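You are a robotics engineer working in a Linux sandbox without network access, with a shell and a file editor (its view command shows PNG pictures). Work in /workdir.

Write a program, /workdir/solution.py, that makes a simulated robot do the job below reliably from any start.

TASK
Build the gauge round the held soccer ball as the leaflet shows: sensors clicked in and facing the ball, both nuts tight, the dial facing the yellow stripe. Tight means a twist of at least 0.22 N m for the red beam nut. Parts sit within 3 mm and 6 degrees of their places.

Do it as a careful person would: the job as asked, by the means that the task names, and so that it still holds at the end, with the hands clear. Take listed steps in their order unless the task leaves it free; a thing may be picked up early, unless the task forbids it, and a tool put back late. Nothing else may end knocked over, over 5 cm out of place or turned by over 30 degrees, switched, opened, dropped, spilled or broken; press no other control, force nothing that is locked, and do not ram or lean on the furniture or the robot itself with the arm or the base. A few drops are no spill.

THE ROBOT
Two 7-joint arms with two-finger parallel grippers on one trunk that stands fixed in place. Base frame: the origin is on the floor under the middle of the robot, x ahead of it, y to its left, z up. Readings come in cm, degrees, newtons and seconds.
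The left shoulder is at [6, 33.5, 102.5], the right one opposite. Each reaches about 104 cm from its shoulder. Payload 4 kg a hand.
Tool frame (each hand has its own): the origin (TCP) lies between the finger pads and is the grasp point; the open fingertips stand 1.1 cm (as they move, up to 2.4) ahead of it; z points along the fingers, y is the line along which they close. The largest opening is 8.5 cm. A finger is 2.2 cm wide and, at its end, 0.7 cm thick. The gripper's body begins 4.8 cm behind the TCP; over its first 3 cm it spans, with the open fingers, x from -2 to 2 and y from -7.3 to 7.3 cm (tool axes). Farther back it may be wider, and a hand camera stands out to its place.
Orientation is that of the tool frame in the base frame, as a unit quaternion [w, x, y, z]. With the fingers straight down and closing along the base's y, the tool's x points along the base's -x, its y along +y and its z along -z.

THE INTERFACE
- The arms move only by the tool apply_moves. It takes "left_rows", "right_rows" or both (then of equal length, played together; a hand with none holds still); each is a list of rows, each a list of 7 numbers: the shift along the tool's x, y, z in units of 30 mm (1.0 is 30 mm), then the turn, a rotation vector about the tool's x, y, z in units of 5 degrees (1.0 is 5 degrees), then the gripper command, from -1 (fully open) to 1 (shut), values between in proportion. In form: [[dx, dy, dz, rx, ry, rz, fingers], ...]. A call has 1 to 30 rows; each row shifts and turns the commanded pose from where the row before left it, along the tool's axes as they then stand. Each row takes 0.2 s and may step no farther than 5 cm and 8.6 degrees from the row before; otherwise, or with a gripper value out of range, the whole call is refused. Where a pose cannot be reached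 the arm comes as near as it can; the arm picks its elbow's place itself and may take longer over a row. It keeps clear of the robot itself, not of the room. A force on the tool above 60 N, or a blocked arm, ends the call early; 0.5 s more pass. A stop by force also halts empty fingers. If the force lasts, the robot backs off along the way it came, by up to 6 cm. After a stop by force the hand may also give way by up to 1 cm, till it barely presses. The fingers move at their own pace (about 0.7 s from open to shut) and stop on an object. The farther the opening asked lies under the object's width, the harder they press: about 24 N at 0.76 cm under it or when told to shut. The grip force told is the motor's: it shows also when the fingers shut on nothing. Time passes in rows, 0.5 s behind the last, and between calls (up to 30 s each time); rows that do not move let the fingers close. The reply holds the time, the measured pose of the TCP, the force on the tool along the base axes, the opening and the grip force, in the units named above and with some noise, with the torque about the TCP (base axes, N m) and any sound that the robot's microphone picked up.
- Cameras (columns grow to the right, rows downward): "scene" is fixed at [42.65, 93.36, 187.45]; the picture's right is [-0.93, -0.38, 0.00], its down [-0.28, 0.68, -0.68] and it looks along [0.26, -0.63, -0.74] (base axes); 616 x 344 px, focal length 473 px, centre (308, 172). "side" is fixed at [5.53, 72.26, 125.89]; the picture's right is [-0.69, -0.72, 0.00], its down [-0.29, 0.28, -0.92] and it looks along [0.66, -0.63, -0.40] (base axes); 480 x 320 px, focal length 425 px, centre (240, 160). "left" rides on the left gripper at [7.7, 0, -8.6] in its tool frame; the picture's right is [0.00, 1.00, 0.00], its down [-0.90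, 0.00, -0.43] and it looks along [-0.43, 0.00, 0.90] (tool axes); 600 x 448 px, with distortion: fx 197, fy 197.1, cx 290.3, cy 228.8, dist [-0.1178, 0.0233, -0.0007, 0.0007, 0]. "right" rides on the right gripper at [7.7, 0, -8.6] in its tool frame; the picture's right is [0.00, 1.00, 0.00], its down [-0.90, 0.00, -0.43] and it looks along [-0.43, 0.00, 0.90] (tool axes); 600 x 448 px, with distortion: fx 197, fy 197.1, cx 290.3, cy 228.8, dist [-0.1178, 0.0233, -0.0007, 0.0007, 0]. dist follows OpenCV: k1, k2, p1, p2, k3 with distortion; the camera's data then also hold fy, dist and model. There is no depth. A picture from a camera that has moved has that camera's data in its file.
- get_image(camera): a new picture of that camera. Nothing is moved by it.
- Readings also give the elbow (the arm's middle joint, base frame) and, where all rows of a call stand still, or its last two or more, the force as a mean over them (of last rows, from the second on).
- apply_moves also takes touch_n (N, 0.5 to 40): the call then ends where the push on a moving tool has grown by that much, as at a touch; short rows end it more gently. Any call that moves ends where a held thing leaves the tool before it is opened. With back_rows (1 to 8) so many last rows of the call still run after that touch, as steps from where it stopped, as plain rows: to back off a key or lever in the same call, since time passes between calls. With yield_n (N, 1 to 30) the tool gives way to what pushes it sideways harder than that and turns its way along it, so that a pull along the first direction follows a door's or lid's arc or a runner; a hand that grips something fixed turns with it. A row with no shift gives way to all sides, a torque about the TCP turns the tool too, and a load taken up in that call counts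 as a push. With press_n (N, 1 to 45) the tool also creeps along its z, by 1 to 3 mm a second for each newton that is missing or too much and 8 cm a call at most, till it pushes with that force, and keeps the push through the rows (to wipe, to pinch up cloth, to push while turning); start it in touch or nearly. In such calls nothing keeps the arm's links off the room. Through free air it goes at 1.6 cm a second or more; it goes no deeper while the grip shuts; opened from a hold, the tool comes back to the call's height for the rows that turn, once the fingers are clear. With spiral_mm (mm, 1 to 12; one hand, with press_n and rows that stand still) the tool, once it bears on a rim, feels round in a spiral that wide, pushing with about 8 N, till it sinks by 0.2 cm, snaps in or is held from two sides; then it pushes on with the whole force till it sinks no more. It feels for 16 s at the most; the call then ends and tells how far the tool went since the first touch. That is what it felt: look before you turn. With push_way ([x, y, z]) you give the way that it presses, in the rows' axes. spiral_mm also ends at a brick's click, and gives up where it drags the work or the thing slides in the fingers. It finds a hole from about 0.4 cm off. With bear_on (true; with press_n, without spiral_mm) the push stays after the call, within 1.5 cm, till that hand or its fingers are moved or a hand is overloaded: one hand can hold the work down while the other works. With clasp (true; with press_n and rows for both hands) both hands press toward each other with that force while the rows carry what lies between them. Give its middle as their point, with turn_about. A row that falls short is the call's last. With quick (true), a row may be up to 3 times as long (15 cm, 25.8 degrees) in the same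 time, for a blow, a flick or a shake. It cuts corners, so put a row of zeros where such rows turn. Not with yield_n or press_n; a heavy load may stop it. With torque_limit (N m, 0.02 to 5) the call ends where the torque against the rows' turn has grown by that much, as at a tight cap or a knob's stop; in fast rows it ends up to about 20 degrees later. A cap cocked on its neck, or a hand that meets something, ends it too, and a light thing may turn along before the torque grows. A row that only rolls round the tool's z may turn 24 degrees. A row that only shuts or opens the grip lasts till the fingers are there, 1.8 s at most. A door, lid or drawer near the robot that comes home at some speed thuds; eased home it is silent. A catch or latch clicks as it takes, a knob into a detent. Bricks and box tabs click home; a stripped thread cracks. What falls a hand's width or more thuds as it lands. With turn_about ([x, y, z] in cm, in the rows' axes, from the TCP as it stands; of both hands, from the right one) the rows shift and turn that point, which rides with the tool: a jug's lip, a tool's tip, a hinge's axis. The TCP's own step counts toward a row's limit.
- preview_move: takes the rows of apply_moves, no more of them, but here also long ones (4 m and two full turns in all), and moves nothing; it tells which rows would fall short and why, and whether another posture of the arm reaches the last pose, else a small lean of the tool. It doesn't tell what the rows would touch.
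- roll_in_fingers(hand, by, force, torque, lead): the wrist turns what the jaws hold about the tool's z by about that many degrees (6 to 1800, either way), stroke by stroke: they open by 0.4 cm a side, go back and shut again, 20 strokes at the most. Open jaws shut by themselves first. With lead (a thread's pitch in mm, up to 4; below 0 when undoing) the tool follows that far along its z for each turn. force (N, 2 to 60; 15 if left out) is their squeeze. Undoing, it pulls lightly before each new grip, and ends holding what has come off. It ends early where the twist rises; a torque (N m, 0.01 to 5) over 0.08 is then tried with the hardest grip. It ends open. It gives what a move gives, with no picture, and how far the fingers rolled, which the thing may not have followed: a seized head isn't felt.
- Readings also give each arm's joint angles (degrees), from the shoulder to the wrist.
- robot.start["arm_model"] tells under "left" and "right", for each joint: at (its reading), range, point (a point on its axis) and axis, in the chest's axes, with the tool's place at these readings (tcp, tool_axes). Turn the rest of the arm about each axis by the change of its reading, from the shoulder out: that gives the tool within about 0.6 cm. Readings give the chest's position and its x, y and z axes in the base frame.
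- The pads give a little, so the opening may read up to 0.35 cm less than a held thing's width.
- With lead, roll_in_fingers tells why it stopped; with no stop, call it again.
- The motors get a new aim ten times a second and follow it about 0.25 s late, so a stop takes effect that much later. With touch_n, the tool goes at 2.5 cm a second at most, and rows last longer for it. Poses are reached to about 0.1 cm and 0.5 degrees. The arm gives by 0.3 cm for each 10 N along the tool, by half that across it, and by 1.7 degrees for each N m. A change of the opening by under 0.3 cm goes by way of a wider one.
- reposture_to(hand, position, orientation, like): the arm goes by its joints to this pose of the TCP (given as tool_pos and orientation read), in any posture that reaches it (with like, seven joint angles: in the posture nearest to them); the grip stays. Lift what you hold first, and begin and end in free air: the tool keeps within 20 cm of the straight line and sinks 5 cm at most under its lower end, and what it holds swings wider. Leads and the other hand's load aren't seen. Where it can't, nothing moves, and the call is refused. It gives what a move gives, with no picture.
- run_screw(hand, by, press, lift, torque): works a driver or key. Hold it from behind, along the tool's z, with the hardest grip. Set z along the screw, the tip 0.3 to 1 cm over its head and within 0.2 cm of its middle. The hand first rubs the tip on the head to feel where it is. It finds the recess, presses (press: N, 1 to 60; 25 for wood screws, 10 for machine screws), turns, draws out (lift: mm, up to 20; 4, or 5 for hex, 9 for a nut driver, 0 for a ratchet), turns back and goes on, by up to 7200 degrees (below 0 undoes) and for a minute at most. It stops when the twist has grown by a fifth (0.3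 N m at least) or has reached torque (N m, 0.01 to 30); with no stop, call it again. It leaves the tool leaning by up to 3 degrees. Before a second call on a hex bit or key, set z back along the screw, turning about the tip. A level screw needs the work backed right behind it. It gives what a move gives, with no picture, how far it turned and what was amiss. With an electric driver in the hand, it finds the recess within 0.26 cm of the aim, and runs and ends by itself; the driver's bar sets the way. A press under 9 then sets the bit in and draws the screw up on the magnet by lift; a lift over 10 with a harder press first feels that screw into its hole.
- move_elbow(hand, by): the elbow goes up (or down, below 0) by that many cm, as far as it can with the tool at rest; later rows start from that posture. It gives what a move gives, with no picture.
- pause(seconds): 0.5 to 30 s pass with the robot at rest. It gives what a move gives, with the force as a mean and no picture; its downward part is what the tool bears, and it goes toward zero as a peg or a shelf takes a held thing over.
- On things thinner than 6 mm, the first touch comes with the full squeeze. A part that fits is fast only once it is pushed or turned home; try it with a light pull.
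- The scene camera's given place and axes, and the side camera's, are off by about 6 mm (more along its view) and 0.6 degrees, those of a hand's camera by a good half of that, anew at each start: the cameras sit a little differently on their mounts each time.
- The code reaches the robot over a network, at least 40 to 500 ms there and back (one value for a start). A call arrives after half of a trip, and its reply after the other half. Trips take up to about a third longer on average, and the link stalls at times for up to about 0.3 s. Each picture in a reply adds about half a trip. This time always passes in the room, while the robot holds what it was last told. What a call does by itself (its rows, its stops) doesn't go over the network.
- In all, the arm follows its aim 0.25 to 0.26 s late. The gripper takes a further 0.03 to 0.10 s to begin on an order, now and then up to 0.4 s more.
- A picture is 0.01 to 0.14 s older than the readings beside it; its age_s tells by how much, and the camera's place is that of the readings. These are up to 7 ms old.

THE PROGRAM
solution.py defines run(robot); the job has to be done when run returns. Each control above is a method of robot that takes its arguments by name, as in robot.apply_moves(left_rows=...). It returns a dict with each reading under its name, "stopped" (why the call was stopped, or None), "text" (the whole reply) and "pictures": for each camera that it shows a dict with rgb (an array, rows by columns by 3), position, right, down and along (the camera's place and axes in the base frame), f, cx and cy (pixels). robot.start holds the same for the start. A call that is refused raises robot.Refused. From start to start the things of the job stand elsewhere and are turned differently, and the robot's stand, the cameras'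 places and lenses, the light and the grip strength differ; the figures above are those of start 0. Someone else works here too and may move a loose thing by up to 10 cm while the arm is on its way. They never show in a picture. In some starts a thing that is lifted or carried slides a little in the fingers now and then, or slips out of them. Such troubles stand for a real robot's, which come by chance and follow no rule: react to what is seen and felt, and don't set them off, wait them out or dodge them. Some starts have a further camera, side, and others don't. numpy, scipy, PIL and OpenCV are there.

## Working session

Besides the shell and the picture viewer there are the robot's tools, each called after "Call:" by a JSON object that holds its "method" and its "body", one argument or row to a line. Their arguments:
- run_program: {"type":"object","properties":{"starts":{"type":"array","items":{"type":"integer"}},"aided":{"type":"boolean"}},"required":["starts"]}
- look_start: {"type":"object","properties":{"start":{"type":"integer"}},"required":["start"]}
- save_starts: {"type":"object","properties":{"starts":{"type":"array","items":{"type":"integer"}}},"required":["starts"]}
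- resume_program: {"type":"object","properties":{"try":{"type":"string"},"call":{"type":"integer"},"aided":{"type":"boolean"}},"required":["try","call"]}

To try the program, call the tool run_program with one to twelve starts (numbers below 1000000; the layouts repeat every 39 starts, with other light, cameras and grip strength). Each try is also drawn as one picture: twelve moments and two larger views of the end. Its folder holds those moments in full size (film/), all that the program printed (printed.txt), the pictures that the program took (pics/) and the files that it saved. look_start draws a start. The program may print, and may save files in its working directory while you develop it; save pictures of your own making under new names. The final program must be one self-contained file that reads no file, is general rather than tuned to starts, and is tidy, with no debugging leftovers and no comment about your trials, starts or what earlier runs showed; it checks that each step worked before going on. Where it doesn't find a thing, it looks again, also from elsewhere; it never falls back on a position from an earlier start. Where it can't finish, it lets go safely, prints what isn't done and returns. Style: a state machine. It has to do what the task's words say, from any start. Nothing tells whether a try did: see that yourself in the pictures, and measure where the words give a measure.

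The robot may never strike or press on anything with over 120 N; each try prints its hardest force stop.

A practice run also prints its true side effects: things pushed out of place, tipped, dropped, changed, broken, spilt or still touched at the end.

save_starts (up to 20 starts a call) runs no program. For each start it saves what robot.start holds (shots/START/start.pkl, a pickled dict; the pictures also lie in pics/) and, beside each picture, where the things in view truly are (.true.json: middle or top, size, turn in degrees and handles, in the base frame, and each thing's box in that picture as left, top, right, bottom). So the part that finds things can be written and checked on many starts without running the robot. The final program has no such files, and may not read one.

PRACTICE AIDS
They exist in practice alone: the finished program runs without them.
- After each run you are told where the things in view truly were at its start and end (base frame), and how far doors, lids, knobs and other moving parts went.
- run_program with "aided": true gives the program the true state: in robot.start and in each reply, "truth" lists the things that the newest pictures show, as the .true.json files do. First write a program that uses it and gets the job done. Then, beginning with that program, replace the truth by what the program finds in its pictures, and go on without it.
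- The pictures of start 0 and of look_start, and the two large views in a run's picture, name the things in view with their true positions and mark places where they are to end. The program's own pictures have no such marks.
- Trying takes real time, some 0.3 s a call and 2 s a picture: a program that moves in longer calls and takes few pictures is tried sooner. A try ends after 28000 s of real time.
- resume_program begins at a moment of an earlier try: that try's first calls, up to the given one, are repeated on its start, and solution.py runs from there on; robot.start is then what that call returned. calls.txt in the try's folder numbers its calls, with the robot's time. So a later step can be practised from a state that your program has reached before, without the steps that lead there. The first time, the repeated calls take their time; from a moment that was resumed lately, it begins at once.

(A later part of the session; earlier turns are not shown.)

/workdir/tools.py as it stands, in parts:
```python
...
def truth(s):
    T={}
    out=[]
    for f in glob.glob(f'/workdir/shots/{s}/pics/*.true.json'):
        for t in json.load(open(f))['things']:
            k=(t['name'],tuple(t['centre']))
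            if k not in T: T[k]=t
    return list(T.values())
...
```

```bash
cd /workdir; cat cal.py t22.py t10.py dev.py tools.py fake.py dbg.py sm.py lg.py ed.py
```

```text
from dev import *
def survey_views(run,n=11):
    s=int(run.split('start')[1]); V={'left':[],'right':[]}; L={}
    for f in sorted(glob.glob(f'runs/{run}/p0*.png'))[:n]:
        k=int(f[-8:-4]); d=pickle.load(open(f[:-3]+'pkl','rb')); h=d['hand']
        v=load_view(run,k,L.get(h)); L[h]=v.lens; v.n=k; V[h].append(v)
    for h in V: L[h].wood=wood_tint(V[h][:1]); L[h].mount=L[h].given
    return V,L
TRUE=shift(71.8,-9.8,75.2)
def calib(V,L,base,pads=True,extra=None,reaches=(7, 6, 5, 4, 3, 2, 2, 1.5)):
    place, S = Freedom(np.zeros(6), np.zeros(3)).mover(base), []
    ball=carry(base,np.array([0,0,BALL_HEIGHT]))
    for first, hand in zip((6, 12), HANDS):
        def mount(values, first=first, given=L[hand].given):
            return given @ nudge(values[first:first + 6])
        S += [Sighting(view, BASE, place, ball=ball, mount=mount) for view in V[hand]]
        if pads: S += [PadSighting(view, mount) for view in V[hand]]
    fit = Fit(S, [1, 1, 0.05, 0.02, 0.02, 2] + [0.3, 0.3, 0.3, 0.4, 0.4, 0.4] * 2, reaches=reaches)
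    return fit,S,place
if __name__=='__main__':
    for s in range(4,10):
        V,L=survey_views(f'017_start{s}')
        print(s,[(L[h].focal,L[h].centre,L[h].distortion[:2]) for h in L])
        for pads in (True,False):
            fit,S,place=calib(V,L,TRUE,pads)
            print('  ',fit.values,'%.2f'%fit.support)
            print('     ',' '.join('%.2f'%(np.abs(x.misses(fit.values))<1).mean() for x in S))
            if s==5 and pads:
                sheet([overlay([x],fit.values,size=500) for x in [S[1],S[3],S[4],S[6],S[12],S[18]]],3,'o.png')
from cal import *
import sys
def two(V,L,base):
    f1,S,place=calib(V,L,base,False)
    S2=S+[PadSighting(x.view,x.mount) for x in S]
    f2=Fit(S2,[1, 1, 0.05, 0.02, 0.02, 2] + [0.3, 0.3, 0.3, 0.4, 0.4, 0.4] * 2,f1.values,reaches=(6,5,4,3,2,2,1.5))
    return f1,f2,S2,place
if __name__=='__main__':
  for s in range(4,10):
    run=f'017_start{s}'
    V,L=survey_views(run); f1,fit,S,place=two(V,L,TRUE); B=place(fit.values)
    print(s,f1.values[:3],fit.values,'%.2f'%fit.support,' '.join('%.2f'%(np.abs(x.misses(fit.values))<1).mean() for x in S[11::3]))
    for x in S: x.view.lens.mount=x.mount(fit.values)
    if s not in (4,6): continue
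    for f in sorted(glob.glob(f'runs/{run}/p0*.png'))[:26]:
        k=int(f[-8:-4]); d=pickle.load(open(f[:-3]+'pkl','rb')); h=d['hand']; v=load_view(run,k,L[h])
        pl=Freedom(np.zeros(6),np.zeros(3)).mover(TRUE)
        ft=Fit([Sighting(v,BASE,pl,ball=carry(B,np.array([0,0,BALL_HEIGHT])))],[.3,.3,.3,.001,.001,.001],reaches=(3,2,2,1.5))
        if ft.count>40: print('   ',k,h[0],d['tag'],desc(v.tool),ft.values[:3].round(2),ft.doubt[:3].round(2),ft.count,'%.2f'%ft.support)
from dev import *
import time
B=shift(71.83,-9.81,75.2); ball=np.array([71.8,-9.8,90.1]); bb=placed(B,base_shape().boxes)
for s in map(int,sys.argv[1:]):
    st=pickle.load(open(f'shots/{s}/start.pkl','rb')); P=pics(f'006_start{s}')
    L={h:Lens(st['pictures'][h],tool_of(st,h)) for h in ('left','right')}
    V={'left':[View(P['ovl'],L['left'],8.54)],'right':[View(P['ovr'],L['right'],8.54)]}
    for h in L: L[h].wood=wood_tint(V[h])
    VV=V['left']+V['right']+[View(P['own0_-1'],L['right'],8.54)]
    b=find_stripe(VV); print(s,L['left'].wood,L['right'].wood,None if b is None else six(b))
    ims=[]
    for v in VV[:2]:
        m=v.open_pixels(bb,ball); ims.append((v.rgb*(0.4+0.6*m[...,None])).astype(np.uint8))
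        ims.append((255*np.dstack([v.likeness('red')+v.likeness('yellow')+v.likeness('orange'),v.likeness('yellow')+.5*v.likeness('orange'),v.likeness('blue')]).clip(0,1)).astype(np.uint8))
        ims.append((255*np.dstack([v.likeness('black'),v.likeness('grey'),v.likeness('grey')])).astype(np.uint8))
    sheet(ims,3,'v/a.png')
    T=true_parts(truth(s)); boxes=list(bb)
    for K,n in ((SPACER,2),(CARRIER,2),(NUT,2),(BUSH,1),(BEAM,1),(POST,2),(DIAL,1),(SENSOR,2)):
        for i in range(n):
            t=time.time(); rests=[raised(r,74) for r in K.rests]
            if K in (DIAL,SENSOR): rests+=[shift(*-K.middle[:2],78.2)]*3
            m=Search(VV[:2],K,boxes,ball).anywhere(rests)
            if m is None: print(K.name,None); continue
            e=min(((apart(p@a,m.pose)) for k,p in T if k is K for a in K.alike),key=lambda e:e[0]+e[1]/20)
            print('  ',K.name,'err %.2f %.1f'%e,'sup %.2f n %d sc %.2f'%(m.support,m.count,m.score),'t%.1f'%(time.time()-t))
            boxes+=placed(m.pose,K.shape.boxes)
import sys,glob,os
from devlog import *
_src=''.join(open(f).read() for f in sorted(glob.glob('/workdir/src/[a-y]_*.py')))
exec(compile(_src,'/workdir/_all.py','exec'),globals())
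open('/workdir/_all.py','w').write(_src)
from tools import *
def tool_of(o,h):
    q=o[h+'_orientation']; T=np.eye(4); T[:3,:3]=Rotation.from_quat([*q[1:],q[0]]).as_matrix(); T[:3,3]=o[h+'_tool_pos']; return T
def overlay(sightings,values,scale=3,pad=15,size=None,gam=0.75):
    v=sightings[0].view
    allp=np.concatenate([s.pixels(values,s.points) for s in sightings if len(s.points)])
    lo=np.maximum(allp.min(0)-pad,0).astype(int); hi=np.minimum(allp.max(0)+pad,v.lens.size).astype(int)
    if size: scale=size/max(hi-lo)
    im=cv2.resize((255*(v.smooth[lo[1]:hi[1],lo[0]:hi[0]]/255)**gam).astype(np.uint8),None,fx=scale,fy=scale,interpolation=cv2.INTER_CUBIC)
    for s in sightings:
        if not len(s.points): continue
        m=s.misses(values)
        for p,e,w in zip(s.pixels(values,s.points),m,s.weights):
            q=(p-lo+0.5)*scale-0.5
            cv2.circle(im,(int(round(q[0])),int(round(q[1]))),1,(0,255,0) if abs(e)<0.6 and w>0.15 else ((255,0,0) if w>0.15 else (0,128,255)),-1)
    return im
class DimSighting(Sighting):
    """shape rebuilt from values"""
    def __init__(s,view,make,idx,place,**k):
        s.make,s.idx,s.cache=make,idx,{}
        super().__init__(view,None,place,**k)
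    def shp(s,values):
        k=tuple(np.round(values[s.idx],6))
        if k not in s.cache: s.cache[k]=s.make(*k)
        return s.cache[k]
    def measure(s,values,reach):
        s.shape=s.shp(values); s.sel=s.pick(values); s.cur=None; Sighting.measure(s,values,reach)
    def misses(s,values):
        sh=s.shp(values); assert len(sh.points)==len(s.shape.points)
        return ((s.pixels(values,sh.points[s.sel])-s.found)*s.normals).sum(1)
class FixedShape(Shape):
    def __init__(s,n): super().__init__(); s.n=n
    def edge(s,a,b,*r):
        L=np.linalg.norm(np.subtract(a,b)); s.spacing=L/s.n; Shape.edge(s,a,b,*r)
def true_parts(things):
    out=[]
    for t in things:
        c=t['centre']; n=t['name']; y=t['yaw']; z0,z1=t['foot_top_z']; T=shift(c[0],c[1],z0)@turn(z=y)
        if n=='profile post': out.append((POST,shift(*c)@turn(z=y)@turn(x=-t['tilt'])@shift(z=-15.3)))
        if n=='square spacer': out.append((SPACER,T))
        if n=='sensor carrier': out.append((CARRIER,T@shift(-1.8)))
        if n=='gauge beam': out.append((BEAM,T))
        if n=='gauge bush': out.append((BUSH,T@shift(z=1.4)))
        if n=='red beam nut': out.append((NUT,T))
        if n=='distance sensor': out.append((SENSOR,T@shift(z=1.0)))
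        if n=='dial gauge': out.append((DIAL,T@turn(z=90)@shift(z=3.6)))
    return out

def load_view(run,n,lens=None):
    d=pickle.load(open(f'/workdir/runs/{run}/p{n:04d}.pkl','rb')); p=d['pic']; p['rgb']=cv2.imread(f'/workdir/runs/{run}/p{n:04d}.png')[...,::-1].copy()
    if lens is None:
        lens=Lens(p,camera_pose(p)@inverse(d['given'])); lens.mount=d['mount']; lens.wood=d['wood']
    v=View(p,lens,d['opening']); v.d=d; return v
def show(v,kind,pose,size=400,pad=20,**k):
    s=Sighting(v,kind.shape,lambda x:pose,**k); s.measure(None,2)
    return overlay([s],None,size=size,pad=pad) if len(s.points) else np.zeros((10,10,3),np.uint8)
import json,glob,pickle,os
import numpy as np
from PIL import Image, ImageDraw
def truth(s):
    T={}
    out=[]
    for f in glob.glob(f'/workdir/shots/{s}/pics/*.true.json'):
        for t in json.load(open(f))['things']:
            k=(t['name'],tuple(t['centre']))
            if k not in T: T[k]=t
    return list(T.values())
def sheet(files,cols,out,scale=1,labels=None):
    ims=[Image.open(f).convert('RGB') if isinstance(f,str) else (f if isinstance(f,Image.Image) else Image.fromarray(f)) for f in files]
    w=max(i.size[0] for i in ims);h=max(i.size[1] for i in ims)
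    w=int(w*scale);h=int(h*scale)
    S=Image.new('RGB',(w*cols,h*((len(ims)+cols-1)//cols)))
    for k,i in enumerate(ims):
        i=i.resize((int(i.size[0]*scale),int(i.size[1]*scale)),Image.LANCZOS)
        if labels: ImageDraw.Draw(i).text((3,3),str(labels[k]),fill=(255,255,0))
        S.paste(i,((k%cols)*w,(k//cols)*h))
    S.save(out)
import cv2
def project(c,X):
    X=np.asarray(X,float)-c['position']
    x=X@c['right'];y=X@c['down'];z=X@c['along']
    x=x/z;y=y/z
    if 'dist' in c:
        k1,k2,p1,p2,k3=c['dist'];r2=x*x+y*y;f=1+r2*(k1+r2*(k2+r2*k3))
        x,y=x*f+2*p1*x*y+p2*(r2+2*x*x),y*f+p1*(r2+2*y*y)+2*p2*x*y
    return np.stack([c['cx']+c['f']*x,c['cy']+c.get('fy',c['f'])*y],-1)
def rectify(c,o,u,v,w,h,res):
    a,b=np.meshgrid(np.arange(int(w*res))/res,np.arange(int(h*res))/res)
    P=np.array(o)+a[...,None]*np.array(u)+b[...,None]*np.array(v)
    m=project(c,P).astype(np.float32)
    return cv2.remap(np.ascontiguousarray(c['rgb']),m[...,0],m[...,1],cv2.INTER_CUBIC)
def ray(c,u,v):
    if 'dist' in c:
        K=np.array([[c['f'],0,c['cx']],[0,c['fy'],c['cy']],[0,0,1]])
        x,y=cv2.undistortPointsIter(np.array([[[u,v]]],float),K,np.array(c['dist']),None,None,(3,50,1e-9))[0,0]
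    else: x,y=(u-c['cx'])/c['f'],(v-c['cy'])/c['f']
    r=c['along']+c['right']*x+c['down']*y; return c['position'],r/np.linalg.norm(r)
def onz(c,u,v,z):
    p,r=ray(c,u,v); return p+r*(z-p[2])/r[2]
def tri(rs):
    A=sum(np.eye(3)-np.outer(r,r) for p,r in rs); b=sum((np.eye(3)-np.outer(r,r))@p for p,r in rs); return np.linalg.solve(A,b)
def pics(run): return {k:list(o['pictures'].values())[0] for k,o in pickle.load(open(f'/workdir/runs/{run}/pics.pkl','rb')).items()}
def topview(c,cx,cy,z,size,px=480,yaw=0):
    res=px/size; a=np.radians(yaw); f=np.array([np.cos(a),np.sin(a),0]); l=np.array([-np.sin(a),np.cos(a),0])
    im=rectify(c,np.array([cx,cy,z])+f*size/2+l*size/2,-l,-f,size,size,res).copy()
    for k in range(-int(size/2),int(size/2)+1):
        q=int(round(px/2+k*res))
        for m in range(-int(size/2),int(size/2)+1):
            cv2.circle(im,(q,int(round(px/2+m*res))),1,(0,255,0) if (k or m) else (255,0,255),-1)
    return im
np.set_printoptions(precision=3,suppress=True,linewidth=200)
"""kinematic stand-in to catch crashes offline"""
import sys,pickle,os,time,numpy as np
os.makedirs('/tmp/f_start%s'%sys.argv[1],exist_ok=True); os.chdir('/tmp/f_start%s'%sys.argv[1])
sys.path.insert(0,'/workdir')
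import solution as S
class Robot:
    class Refused(Exception): pass
    def __init__(s,n):
        s.start=pickle.load(open(f'/workdir/shots/{n}/start.pkl','rb')); s.r=dict(s.start); s.t=0
        s.C={h:S.Chain(s.start,h) for h in S.HANDS}; s.q={h:np.array(s.start[h+'_joint angles']) for h in S.HANDS}; s.w={h:8.54 for h in S.HANDS}
    def reply(s):
        o={'stopped':None,'text':'','time':round(s.t,1)}
        for h in S.HANDS:
            T=s.C[h].forward(s.q[h][None])[0][0]; x,y,z,w=S.Rotation.from_matrix(T[:3,:3]).as_quat()
            o.update({h+'_tool_pos':T[:3,3],h+'_orientation':[w,x,y,z],h+'_joint angles':s.q[h],h+'_gripper_width':s.w[h],h+'_wrist_force':[0,0,0],h+'_mean force':[0,0,0],h+'_wrist_torque':[0,0,0],h+'_grasp_force':0})
        return o
    def reposture_to(s,hand,position,orientation,like):
        s.t+=1+np.abs(s.q[hand]-like).max()/20; s.q[hand]=np.array(like); return s.reply()
    def apply_moves(s,**k):
        if 'torque_limit' in k:
            s.k=getattr(s,'k',0)+1
            if s.k%4 in (3,0): return dict(s.reply(),stopped='torque')
        for h in S.HANDS:
            T=s.C[h].forward(s.q[h][None])[0][0]
            for r in k.get(h+'_rows',[]):
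                assert np.linalg.norm(r[:3])*3<5 and np.linalg.norm(r[3:6])*5<8.6,r
                T=T@S.nudge(np.r_[np.array(r[:3])*3,np.array(r[3:6])*5]); q,ok=s.C[h].follow(s.q[h][None],T); s.q[h]=q[0]; s.t+=.2
                if not ok[0] or not np.isfinite(s.C[h].strain(q)[0]): print('SHORT',q)
                s.w[h]=8.54*(1-r[6])/2 if r[6]<1 else job.move.width*(S.LOG.tag[-4:]!='snap')
        s.t+=.9; return s.reply()
    def preview_move(s,**k):
        for h in S.HANDS:
            T=s.C[h].forward(s.q[h][None])[0][0]; P=[T]
            for r in k.get(h+'_rows',[]): P.append(P[-1]@S.nudge(np.r_[np.array(r[:3])*3,np.array(r[3:6])*5]))
            if len(P)>1: return {'text':'every row is in reach' if np.isfinite(s.C[h].trace(s.q[h][None],S.along(P))[1][0]) else 'no'}
    def get_image(s,camera):
        p=dict(s.start['pictures'][camera]); T=s.C[camera].forward(s.q[camera][None])[0][0]@job.arms[camera].lens.given
        p.update(position=T[:3,3],right=T[:3,0],down=T[:3,1],along=T[:3,2]); return {'pictures':{camera:p}}
class M:
    def __init__(s,p): s.pose=p; s.sure=True; s.support=s.score=s.merit=1; s.count=99; s.doubt=np.zeros(6)
S.Search.__init__=lambda *a,**k:None; S.Search.near=S.Search.fit=lambda s,p,f:M(p)
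S.find_stripe=lambda v:S.shift(71.83,-9.81,75.2); S.Job.calibrate=lambda s,v:None; S.wood_tint=lambda v:np.zeros(3)
S.LOG.picture=lambda *a:None; S.DEV.match=lambda *a:None
if len(sys.argv)>2: exec(sys.argv[2])
r=Robot(int(sys.argv[1])); job=S.DEV.make(r)
try: job.run()
except S.Done: pass
print('robot time',r.t,'cpu',time.process_time())
import sys,glob; sys.path.insert(0,'/workdir')
import solution as S
from solution import *
class R:
    class Refused(Exception): pass
DEV.robot=R()
def load(pat,i=-1):
    fs=sorted(glob.glob(pat),key=lambda f:int(f.split('-')[-2])); return Upk(open(fs[i],'rb')).load()
# sm.py out run:n[:kind] ... : overlays of logged matches
import sys
from dev import *
ims=[];labs=[]
for a in sys.argv[2:]:
    run,n,*k=a.split(':'); n=int(n); v=load_view(run,n)
    K=globals()[(k[0] if k else v.d['tag'].split('/')[0].split()[-1]).upper()]
    m=pickle.load(open(f'runs/{run}/m{n:04d}.pkl','rb'))
    ims.append(show(v,K,m['pose'],size=420,pad=45)); labs.append(a+' '+v.d['tag'])
sheet(ims,min(3,len(ims)),sys.argv[1],labels=labs)
import sys,re
# lg.py run [from call] [to call] [all]
f=sys.argv[1]; a=int(sys.argv[2]) if len(sys.argv)>2 else 0; b=int(sys.argv[3]) if len(sys.argv)>3 else 1e9; n=0
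for l in open(f'/workdir/runs/{f}/log.txt'):
    m=re.match(r'\s+#(\d+)',l)
    if m: n=int(m[1])
    if n<a or n>b: continue
    if len(sys.argv)<5 and ((' repos ' in l and 'stopped' not in l) or ' picture ' in l or 'preview' in l or 'strain' in l or l.startswith('==')): continue
    l=l.rstrip().replace("the force on the tool changed by as much as was asked; cp now lies on the row's line, as far along as the tool got",'TOUCH').replace('stopped in ','').replace(' (left hand)','').replace(' (right hand)','').replace('; cp is now the measured one','').replace("'",'').replace(', ',' ')
    if 'J' not in sys.argv: l=re.sub(r' J\[.*?\]','',l)
    print(re.sub(r' +',' ',l)[:230])
def sub(f,old,new,count=1):
    f='/workdir/'+f; s=open(f).read(); assert old in s,(f,old); open(f,'w').write(s.replace(old,new,count))
def cut(f,a,b,new):
    f='/workdir/'+f; s=open(f).read(); i=s.index(a); j=len(s) if b is None else s.index(b,i); open(f,'w').write(s[:i]+new+s[j:])
```

View /workdir/start0/pics/000_scene.png

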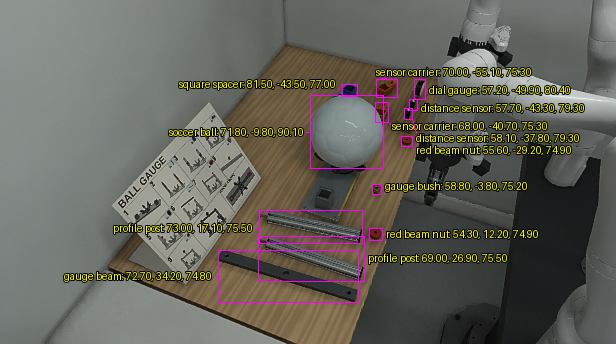

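```bash
cd /workdir; ls runs/018_start10 | head -40; cat runs/018_start10/log.txt | cut -c1-200 | head -70; python3 - <<'E'
from tools import *
for t in truth(10): print({k:v for k,v in t.items() if k in('name','centre','yaw','tilt','size','foot_top_z')})
E
```

```text
calls.txt
film
film.png
log.txt
p0003.pkl
p0003.png
p0006.pkl
p0006.png
p0009.pkl
p0009.png
p0012.pkl
p0012.png
p0015.pkl
p0015.png
p0018.pkl
p0018.png
p0021.pkl
p0021.png
p0026.pkl
p0026.png
p0029.pkl
p0029.png
p0032.pkl
p0032.png
p0035.pkl
p0035.png
pics
printed.txt
solution.py
st_0-0.0-1-survey.pkl
== /survey n 0 cpu 1 mem 94
  strain 0.04 1.30
  preview every row is in reach
  #2 t7.3 l apply30  p[ 54.97  25.06 105.04] F[0.7, -0.8, 0.4] T[0.01, -0.02, -0.02] w8.52/0.0 J[12, 13, 1, 95, 4, 53, -13]  
  #3 picture left
  strain 0.00 1.30
  preview every row is in reach
  #5 t15.0 r apply30  p[ 55.03 -45.06 105.04] F[0.1, 0.0, 0.0] T[0.03, 0.02, 0.0] w8.53/0.1 J[-43, 17, -33, 92, 6, 54, 10]  
  #6 picture right
  strain 0.00 1.30
  preview every row is in reach
  #8 t18.2 r apply9  p[ 50.15 -13.96  99.93] F[0.2, 0.5, 0.2] T[0.0, 0.01, 0.01] w8.53/0.0 J[1, 17, -35, 104, 28, 46, -45]  
  #9 picture right
  strain 0.00 1.30
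  preview every row is in reach
  #11 t21.4 r apply5  p[ 55.47 -26.76  89.29] F[0.1, 1.0, 0.3] T[-0.02, 0.01, 0.01] w8.53/0.1 J[-18, 28, -33, 112, 35, 25, -28]  
  #12 picture right
  strain 1.23 1.30
  preview every row is in reach
  #14 t24.1 r apply8  p[ 66.95 -37.53  91.13] F[1.1, 1.3, 0.2] T[-0.05, 0.03, 0.03] w8.53/0.1 J[-40, 55, -59, 72, 33, 62, 42]  
  #15 picture right
  strain 1.05 1.30
  preview every row is in reach
  #17 t27.4 r apply10  p[ 78.9  -44.58  94.28] F[-0.3, -0.5, 0.1] T[0.0, 0.0, 0.0] w8.53/0.1 J[-24, 55, -38, 50, 33, 63, -5]  
  #18 picture right
  strain 0.00 1.30
  preview every row is in reach
  #20 t30.7 r apply7  p[ 56.01 -45.49  94.36] F[-0.1, -0.8, -0.8] T[-0.02, -0.01, 0.0] w8.53/0.0 J[-47, 32, -46, 97, 27, 47, -8]  
  #21 picture right
  strain 0.00 1.30
  preview every row is in reach
  #23 t33.8 r apply6  p[ 41.78 -41.91 107.73] F[-0.7, -0.1, -0.4] T[0.02, -0.04, 0.0] w8.53/0.0 J[-88, -14, -51, 112, -30, 58, 47]  
  strain 0.00 1.30
  preview every row is in reach
  #25 t36.2 l apply7  p[55.72  7.39 89.1 ] F[0.1, 0.0, 0.3] T[-0.01, -0.03, -0.01] w8.52/0.0 J[32, 31, 1, 101, 14, 29, -33]  
  #26 picture left
  strain 0.00 1.30
  preview every row is in reach
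  #28 t39.8 l apply8  p[66.82 18.33 91.23] F[0.4, -0.7, -0.6] T[0.01, 0.01, -0.02] w8.52/0.0 J[-11, 44, -33, 76, 11, 49, 39]  
  #29 picture left
  strain 0.00 1.30
  preview every row is in reach
  #31 t43.7 l apply10  p[78.72 25.21 94.19] F[0.2, -0.2, -0.8] T[0.0, -0.02, 0.02] w8.52/0.1 J[4, 50, -7, 52, 10, 59, -11]  
  #32 picture left
  strain 0.00 1.30
  preview every row is in reach
  #34 t47.0 l apply7  p[55.59 26.3  94.  ] F[0.5, 0.3, -0.2] T[0.01, 0.02, 0.01] w8.52/0.1 J[4, 23, -8, 101, 9, 42, -16]  
  #35 picture left
{'name': 'profile post', 'centre': [76.6, 17.9, 75.5], 'size': [3.0, 3.0, 30.6], 'yaw': -84.0, 'tilt': 90, 'foot_top_z': [74.0, 77.0]}
{'name': 'square spacer', 'centre': [80.7, -36.6, 77.0], 'size': [4.0, 4.0, 6.0], 'yaw': -100.0, 'tilt': 0, 'foot_top_z': [74.0, 80.0]}
{'name': 'sensor carrier', 'centre': [66.2, -39.0, 75.3], 'size': [8.0, 4.4, 2.6], 'yaw': -63.0, 'tilt': 0, 'foot_top_z': [74.0, 76.6]}
{'name': 'profile post', 'centre': [76.7, 25.4, 75.5], 'size': [3.0, 3.0, 30.6], 'yaw': -90.0, 'tilt': 90, 'foot_top_z': [74.0, 77.0]}
{'name': 'square spacer', 'centre': [82.9, -44.1, 77.0], 'size': [4.0, 4.0, 6.0], 'yaw': -94.0, 'tilt': 0, 'foot_top_z': [74.0, 80.0]}
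{'name': 'sensor carrier', 'centre': [74.6, -55.6, 75.3], 'size': [8.0, 4.4, 2.6], 'yaw': -71.0, 'tilt': 0, 'foot_top_z': [74.0, 76.6]}
{'name': 'gauge beam', 'centre': [76.3, 36.3, 74.8], 'size': [39.0, 3.0, 1.6], 'yaw': 14.0, 'tilt': 0, 'foot_top_z': [74.0, 75.6]}
{'name': 'gauge bush', 'centre': [57.5, -4.2, 75.2], 'size': [2.6, 2.6, 2.4], 'yaw': -64.0, 'tilt': 0, 'foot_top_z': [74.0, 76.4]}
{'name': 'dial gauge', 'centre': [57.4, -54.9, 80.4], 'size': [5.6, 2.0, 11.7], 'yaw': -84.0, 'tilt': 1, 'foot_top_z': [74.6, 86.3]}
{'name': 'distance sensor', 'centre': [56.0, -42.9, 79.3], 'size': [2.4, 1.8, 4.2], 'yaw': -84.0, 'tilt': 0, 'foot_top_z': [77.2, 81.4]}
{'name': 'red beam nut', 'centre': [59.7, 11.1, 74.9], 'size': [3.4, 3.4, 1.8], 'yaw': -117.0, 'tilt': 0, 'foot_top_z': [74.0, 75.8]}
{'name': 'distance sensor', 'centre': [56.6, -48.3, 79.3], 'size': [2.4, 1.8, 4.2], 'yaw': -84.0, 'tilt': 0, 'foot_top_z': [77.2, 81.4]}
{'name': 'red beam nut', 'centre': [55.6, -30.3, 74.9], 'size': [3.4, 3.4, 1.8], 'yaw': -84.0, 'tilt': 0, 'foot_top_z': [74.0, 75.8]}
{'name': 'soccer ball', 'centre': [71.8, -9.8, 90.1], 'size': [22.0, 22.0, 22.0], 'yaw': 150.0, 'tilt': 127, 'foot_top_z': [74.5, 105.6]}
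{'name': 'gauge block', 'centre': [56.7, -48.8, 76.1], 'size': [19.0, 6.0, 4.2], 'yaw': -84.0, 'tilt': 0, 'foot_top_z': [74.0, 78.2]}
```

```bash
cd /workdir; grep -l "left the tool" runs/*/log.txt; grep -B6 -A3 "left the tool" runs/*/log.txt | cut -c1-260 | head -80; ls runs | sed 's/_start/ /' | awk '{a[$1]=a[$1]" "$2} END{for(k in a) print k,a[k]}' | sort
```

```text
runs/011_start3/log.txt
runs/011_start3/log.txt-  #109 t238.9 r apply4 {'touch_n': 6} p[ 87.5  -34.47  79.41] F[0.1, -0.8, 0.4] T[-0.01, -0.02, -0.03] w5.78/0.0  
runs/011_start3/log.txt-  #110 picture right
runs/011_start3/log.txt-  match between [-0.08 -0.04  0.03][-0.   0.   1.8] sup 0.86 n 57 sc 0.61 [0.132 0.061 0.014 0.098 0.096 4.836]
runs/011_start3/log.txt-  #111 t241.1 r apply1  p[ 87.52 -34.51  79.5 ] F[-0.12, 0.15, -0.03] T[0.0, 0.0, 0.0] w3.97/30.5  
runs/011_start3/log.txt-  #112 t242.7 r apply5  p[ 87.55 -34.44  84.45] F[0.7, -0.1, -0.7] T[-0.01, -0.01, -0.04] w3.97/30.1  
runs/011_start3/log.txt-== left spacer/bring n 112 cpu 24
runs/011_start3/log.txt:  #113 t245.6 r repos  p[ 99.67 -17.14 103.18] F[-0.3, 0.3, 0.9] T[0.02, -0.02, -0.01] w0.01/22.9 stopped (right hand): the held thing left the tool; cp is now the measured one heard: thud
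runs/011_start3/log.txt:SETBACK stopped (right hand): the held thing left the tool; the commanded pose is now the measured one
runs/011_start3/log.txt-== left spacer/recover n 113 cpu 25
003  4
004  0
005  0
006  0 1 2 3 4 5
007  0
008  0 1 2 3
009  0
010  0
011  0 1 2 3
012  0 1 2 3
013  0
014  0
015  0
016  0
017  4 5 6 7 8 9
018  10 11 12 13 14 15 16 17 18 19 20 21
```

```bash
cd /workdir; for r in 012_start0 012_start1 012_start2 012_start3 017_start6; do echo "--- $r"; grep -E "^height|spiral|^plan|match hold|SETBACK|match inspect" runs/$r/log.txt | cut -c1-190 | sed 's/ J\[.*\]//' | head -44; done
```

```text
--- 012_start0
plan True 0 left 4.40 0.10 p[71.7 16.9 76.9] yaw-19 pitch0 camup 4.80 -> p[ 70.4 -27.3  89.2] yaw-0 pitch90 camup 4.80
  match hold [0.   0.01 0.22][-0.   0.6 -0. ] sup 0.97 n 70 sc 0.30 ERR [ 0.31  0.08 -0.15] tilt 0/1 prior [ 0.1   0.09 -0.17]
height -0.16
  match inspect [ 0.07  0.05 -0.21][-0.1 -0.   0.6] sup 0.91 n 136 sc 0.34 ERR [ 0.1   0.06 -0.19] tilt 0/0
plan True 0 left 3.64 0.29 p[65.7 26.8 76.9] yaw-26 pitch0 camup 4.80 -> p[70.5  7.7 87.2] yaw-0 pitch90 camup 4.80
  match hold [-0.    0.01  0.31][-0.   0.3  0.3] sup 0.97 n 70 sc 0.36 ERR [ 0.23  0.06 -1.51] tilt 0/1 prior [-0.06  0.08 -1.52]
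height -1.56
  match inspect [ 0.06  0.06 -0.22][-0.2 -0.3  0.1] sup 0.95 n 122 sc 0.40 ERR [ 0.13  0.07 -0.2 ] tilt 0/0
plan True 0 right 3.36 0.29 p[ 80.9 -43.4  79.2] yaw-10 pitch60 camup 5.00 -> p[ 71.2 -27.3  85.4] yaw-0 pitch60 camup 5.80
  match hold [-0.14  0.   -0.02][-0.  -0.3 -0.1] sup 0.89 n 102 sc 0.60 ERR [0.04 0.02 0.07] tilt 0/0 prior [0.14 0.02 0.18]
height 22.74
  #80 t199.7 r apply3 {'press_n': 12, 'spiral_mm': 4} p[ 71.27 -27.36 100.28] F[-0.28, 0.07, -0.32] T[-0.01, 0.05, 0.0] w4.0/24.1  
height 14.79
height -0.00
  match inspect [-0.05  0.01  0.  ][ 0.1 -0.1  1. ] sup 0.97 n 90 sc 0.60 ERR [-0.02  0.11  0.01] tilt 0/0
plan True 0 right 5.36 0.13 p[ 82.  -38.7  80.3] yaw61 pitch50 camup 5.80 -> p[69.8  7.7 86.5] yaw-0 pitch50 camup 5.80
  match hold [-0.14 -0.01 -0.01][ 0.  -0.2 -0. ] sup 0.98 n 103 sc 0.66 ERR [0.07 0.11 0.05] tilt 0/0 prior [0.18 0.09 0.15]
height -0.04
  match inspect [-0.08  0.11 -0.03][ 0.2 -0.3  0.5] sup 0.92 n 83 sc 0.57 ERR [-0.01  0.11 -0.02] tilt 0/0
plan False 0 right 8.52 0.04 p[ 71.  -53.   77.2] yaw-115 pitch20 camup 6.20 -> p[ 56.4 -18.1  77.2] yaw-30 pitch20 camup 6.20
  match hold [ 0.09 -0.01  0.  ][-0.  -0.7  0. ] sup 0.74 n 104 sc 0.59 ERR [0.08 0.03 0.14] tilt 0/1 prior [0.02 0.06 0.13]
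height 0.17
  match inspect [0.05 0.11 0.  ][-0.  -0.  -0.6] sup 0.88 n 130 sc 0.69 ERR [0.08 0.11 0.  ] tilt 0/0
plan True 0 right 5.10 1.61 p[ 56.5 -18.   76.5] yaw-31 pitch60 camup 6.20 -> p[ 71.8 -27.7  88.7] yaw90 pitch60 camup 6.20
  match hold [-0.03 -0.01  0.03][-0.1  0.2  0.1] sup 0.84 n 111 sc 0.47 ERR [0.09 0.03 0.04] tilt 0/1 prior [0.09 0.02 0.07]
height -0.01
  match inspect [ 0.01 -0.01  0.05][-0.1 -0.1 -0. ] sup 0.90 n 84 sc 0.29 ERR [ 0.04 -0.01  0.06] tilt 0/0
plan False 0 right 6.94 0.00 p[ 67.9 -39.1  77.4] yaw93 pitch10 camup 6.20 -> p[56.7  2.  77.4] yaw180 pitch10 camup 6.20
  match hold [-0.08  0.01  0.06][ 0.1 -0.4 -0.3] sup 0.82 n 123 sc 0.57 ERR [ 0.11 -0.02 -0.01] tilt 0/0 prior [ 0.03 -0.04  0.05]
height -0.02
  match inspect [-0.08 -0.07  0.  ][-0.  -0.   0.5] sup 0.92 n 152 sc 0.73 ERR [0.   0.04 0.  ] tilt 0/0
plan True 0 left 3.48 0.28 p[55.9  1.9 76.8] yaw1 pitch60 camup 6.20 -> p[71.9  8.3 89. ] yaw-90 pitch60 camup 6.20
  match hold [-0.16  0.    0.05][ 0.1  0.5 -0. ] sup 0.88 n 128 sc 0.57 ERR [ 0.15  0.07 -0.01] tilt 0/1 prior [0.15 0.05 0.13]
height -0.13
  match inspect [ 0.03  0.03 -0.04][-0.7  0.  -0.2] sup 0.97 n 91 sc 0.35 ERR [ 0.1   0.04 -0.03] tilt 0/1
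--- 012_start1
plan True 0 left 4.45 0.12 p[70.5 17.1 76.9] yaw-117 pitch0 camdown 4.80 -> p[ 70.3 -27.5  89.2] yaw0 pitch90 camup 4.80
  match hold [-0.   -0.    0.28][0.  0.3 0.2] sup 1.00 n 78 sc 0.39 ERR [ 0.17 -0.2  -5.76] tilt 0/0 prior [-0.1  -0.2  -5.76]
height -2.11
  match inspect [ 0.03 -0.02 -0.22][-0.1 -0.1 -0. ] sup 0.99 n 132 sc 0.37 ERR [-0.03 -0.16 -0.23] tilt 0/0
plan True 0 left 3.51 0.29 p[67.6 23.9 76.9] yaw-27 pitch0 camup 4.80 -> p[70.3  7.5 87.2] yaw0 pitch90 camup 4.80
  match hold [-0.    0.01  0.26][-0.   0.1 -0. ] sup 1.00 n 73 sc 0.34 ERR [ 0.07 -0.14 -0.31] tilt 1/1 prior [-0.19 -0.14 -0.31]
height 1.30
  match inspect [0.04 0.01 0.  ][-0.1 -0.2 -0. ] sup 0.98 n 110 sc 0.39 ERR [-0.04 -0.14 -0.01] tilt 0/0
plan True 0 right 5.35 0.20 p[ 68.  -41.4  80.9] yaw-2 pitch50 camup 5.80 -> p[ 69.5 -27.5  87.1] yaw0 pitch50 camup 5.80
  match hold [ 0.03 -0.02  0.07][ 0.1  0.1 -0.1] sup 0.90 n 94 sc 0.66 ERR [-0.16 -0.09  0.05] tilt 0/1 prior [-0.24 -0.12  0.07]
height 0.09
  match inspect [-0.11  0.03 -0.05][ 0.3 -0.4  0.1] sup 0.93 n 84 sc 0.59 ERR [-0.16 -0.12 -0.06] tilt 0/0
plan False 0 right 8.57 0.00 p[ 84.3 -35.1  81.9] yaw-13 pitch20 camup 5.80 -> p[57.9  2.  81.9] yaw0 pitch20 camup 5.80
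  match hold [ 0.1  -0.01  0.04][0.  0.3 0. ] sup 0.88 n 99 sc 0.51 ERR [-0.11 -0.08 -0.02] tilt 0/0 prior [-0.24 -0.1  -0.02]
height 0.07
  match inspect [ 0.04 -0.15  0.  ][ 0.   0.  -0.2] sup 0.88 n 81 sc 0.79 ERR [-0.06 -0.15  0.  ] tilt 0/0
plan True 0 right 2.66 0.00 p[57.4  1.9 79.2] yaw-0 pitch60 camup 5.80 -> p[71.1  7.5 85.4] yaw0 pitch60 camup 5.80
  match hold [ 0.03 -0.01  0.07][ 0.1  0.2 -0. ] sup 0.87 n 102 sc 0.62 ERR [-0.08 -0.11 -0.04] tilt 0/0 prior [-0.16 -0.11 -0.04]
height 0.05
  match inspect [-0.15  0.02  0.  ][ 0.3 -0.4  0.4] sup 0.93 n 88 sc 0.63 ERR [-0.23 -0.03 -0.01] tilt 0/0
plan False 0 right 8.33 0.00 p[ 69.6 -52.3  77.2] yaw-102 pitch20 camup 6.20 -> p[ 56.4 -18.1  77.2] yaw-30 pitch20 camup 6.20
  match hold [-0.03 -0.02 -0.05][ 0.1 -0.1 -0.1] sup 0.76 n 107 sc 0.58 ERR [-0.11 -0.11  0.02] tilt 0/0 prior [-0.08 -0.15 -0.01]
height 0.06
  match inspect [-0.11 -0.12  0.  ][ 0.  0. -0.] sup 0.91 n 134 sc 0.68 ERR [-0.07 -0.01  0.  ] tilt 0/0
plan True 0 right 5.10 1.64 p[ 56.3 -18.2  76.5] yaw-30 pitch60 camup 6.20 -> p[ 71.7 -27.9  88.6] yaw90 pitch60 camup 6.20
  match hold [ 0.04 -0.02  0.1 ][ 0.   0.2 -0. ] sup 0.85 n 124 sc 0.51 ERR [ 0.03 -0.17 -0.08] tilt 0/0 prior [ 0.06 -0.28 -0.07]
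height 0.01
  match inspect [-0.   -0.02  0.  ][-0.  -0.1  0. ] sup 0.91 n 86 sc 0.29 ERR [-0.06 -0.17 -0.01] tilt 0/0
plan False 1 right 8.80 0.00 p[ 64.2 -35.3  76.9] yaw-90 pitch10 camup 4.80 -> p[56.3  2.  76.9] yaw0 pitch10 camup 6.20
SETBACK stopped in row 4 (right hand): the arm was blocked (upper arm on something outside); the commanded pose is now the measured one
--- 012_start2
plan True 0 left 4.56 0.11 p[72.6 16.9 76.9] yaw-37 pitch0 camup 4.80 -> p[ 70.3 -27.3  89.2] yaw0 pitch90 camup 4.80
  match hold [0.   0.   0.25][-0.   0.6 -0.1] sup 0.97 n 70 sc 0.30 ERR [ 0.17 -0.02 -0.45] tilt 0/1 prior [-0.07 -0.03 -0.47]
height 4.62
  #41 t85.6 l apply3 {'press_n': 12, 'spiral_mm': 4} p[ 70.38 -27.39  88.84] F[-0.33, 0.56, 1.88] T[-0.04, 0.0, 0.01] w3.0/41.0 stopped in row 3 (left hand): it sank and bears again, or is h
height -0.34
height -0.35
  match inspect [ 0.03 -0.08 -0.01][-0.1 -0.2  0.4] sup 0.94 n 132 sc 0.37 ERR [-0.05 -0.05 -0.  ] tilt 0/0
plan True 0 left 3.64 0.30 p[66.3 26.3 76.9] yaw-129 pitch0 camdown 4.80 -> p[70.3  7.7 87.2] yaw0 pitch90 camup 4.80
SETBACK it is not where it was
--- 012_start3
SETBACK stopped in row 8 (right hand): the arm was blocked (upper arm on something outside); the commanded pose is now the measured one
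--- 017_start6
plan True 0 left 4.76 0.11 p[68.2 24.4 76.9] yaw-22 pitch0 camup 4.80 -> p[ 70.4 -27.4  89.2] yaw-0 pitch90 camup 4.80
  match hold [ 0.   -0.    0.22][ 0.   0.3 -0.2] sup 1.00 n 79 sc 0.36 ERR [ 0.24 -0.13 -0.1 ] tilt 0/0 prior [ 0.02 -0.13 -0.11]
height 4.64
  #50 t98.4 l apply3 {'press_n': 12, 'spiral_mm': 5} p[ 69.96 -27.35  89.22] F[0.95, 2.12, 0.77] T[0.08, 0.02, 0.04] w3.02/34.7 stopped in row 3 (left hand): 
height -0.13
height -0.14
  match inspect [ 0.04 -0.02 -0.22][0.  0.1 0.1] sup 0.98 n 146 sc 0.33 ERR [ 0.05 -0.11 -0.21] tilt 0/0
plan True 0 left 3.18 0.31 p[79.2 16.7 77.2] yaw2 pitch10 camup 4.80 -> p[70.1  7.6 88.9] yaw-0 pitch100 camup 4.80
  match hold [-0.03 -0.01  0.2 ][-0.   0.7  0.2] sup 0.99 n 76 sc 0.42 ERR [ 0.2  -0.17 -0.04] tilt 0/0 prior [ 0.02 -0.18 -0.06]
height -0.06
  match inspect [ 0.06 -0.   -0.22][ 0.   0.1 -0.2] sup 0.95 n 140 sc 0.34 ERR [ 0.07 -0.09 -0.21] tilt 0/0
plan True 0 left 8.24 1.15 p[74.2 31.3 76.5] yaw1 pitch50 camup 4.80 -> p[ 71.8  -6.9 105.7] yaw-90 pitch50 camup 4.80
  match hold [ 0.11 -0.02 -0.05][-0.2 -0.2  0.3] sup 0.94 n 137 sc 0.47 ERR [0.   0.03 0.22] tilt 0/0 prior [-0.    0.06  0.11]
height -0.01
  match inspect [0.01 0.07 0.01][0.5 0.  0.1] sup 0.91 n 175 sc 0.50 ERR [0.02 0.08 0.22] tilt 0/0
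plan True 0 right 6.00 0.14 p[ 57.4 -31.1  77.2] yaw105 pitch20 camup 5.20 -> p[ 71.7 -27.5 108. ] yaw45 pitch20 camup 5.20
  match hold [0.1  0.   0.12][-0. -1. -0.] sup 0.96 n 44 sc 0.61 ERR [ 0.01 -0.15  0.  ] tilt 0/1 prior [-0.06 -0.21  0.09]
height 0.46
height 0.46 twist 0.03
  match inspect [ 0.03  0.   -0.11][ 0. -0.  0.] sup 1.00 n 40 sc 0.68 ERR [ 0.04 -0.08  0.1 ] tilt 0/0
plan True 0 left 5.95 0.27 p[60.4 13.4 77.2] yaw23 pitch30 camup 5.20 -> p[ 71.5   7.4 108. ] yaw30 pitch30 camup 5.20
  match hold [-0.02 -0.01  0.  ][ 0.  -0.4  0. ] sup 0.96 n 44 sc 0.71 ERR [ 0.13 -0.1   0.08] tilt 0/1 prior [ 0.16 -0.09  0.1 ]
height 0.54
height 0.51 twist 0.00
  match inspect [ 0.12 -0.06 -0.11][-0.9  0.2 -0.9] sup 0.83 n 40 sc 0.79 ERR [ 0.13 -0.05  0.1 ] tilt 0/1
plan True 0 right 5.55 0.00 p[53.8 -9.7 77.5] yaw-40 pitch80 camup 4.40 -> p[ 70.7  -8.7 106.9] yaw-45 pitch80 camup 4.40
SETBACK the fingers did not close on it
```

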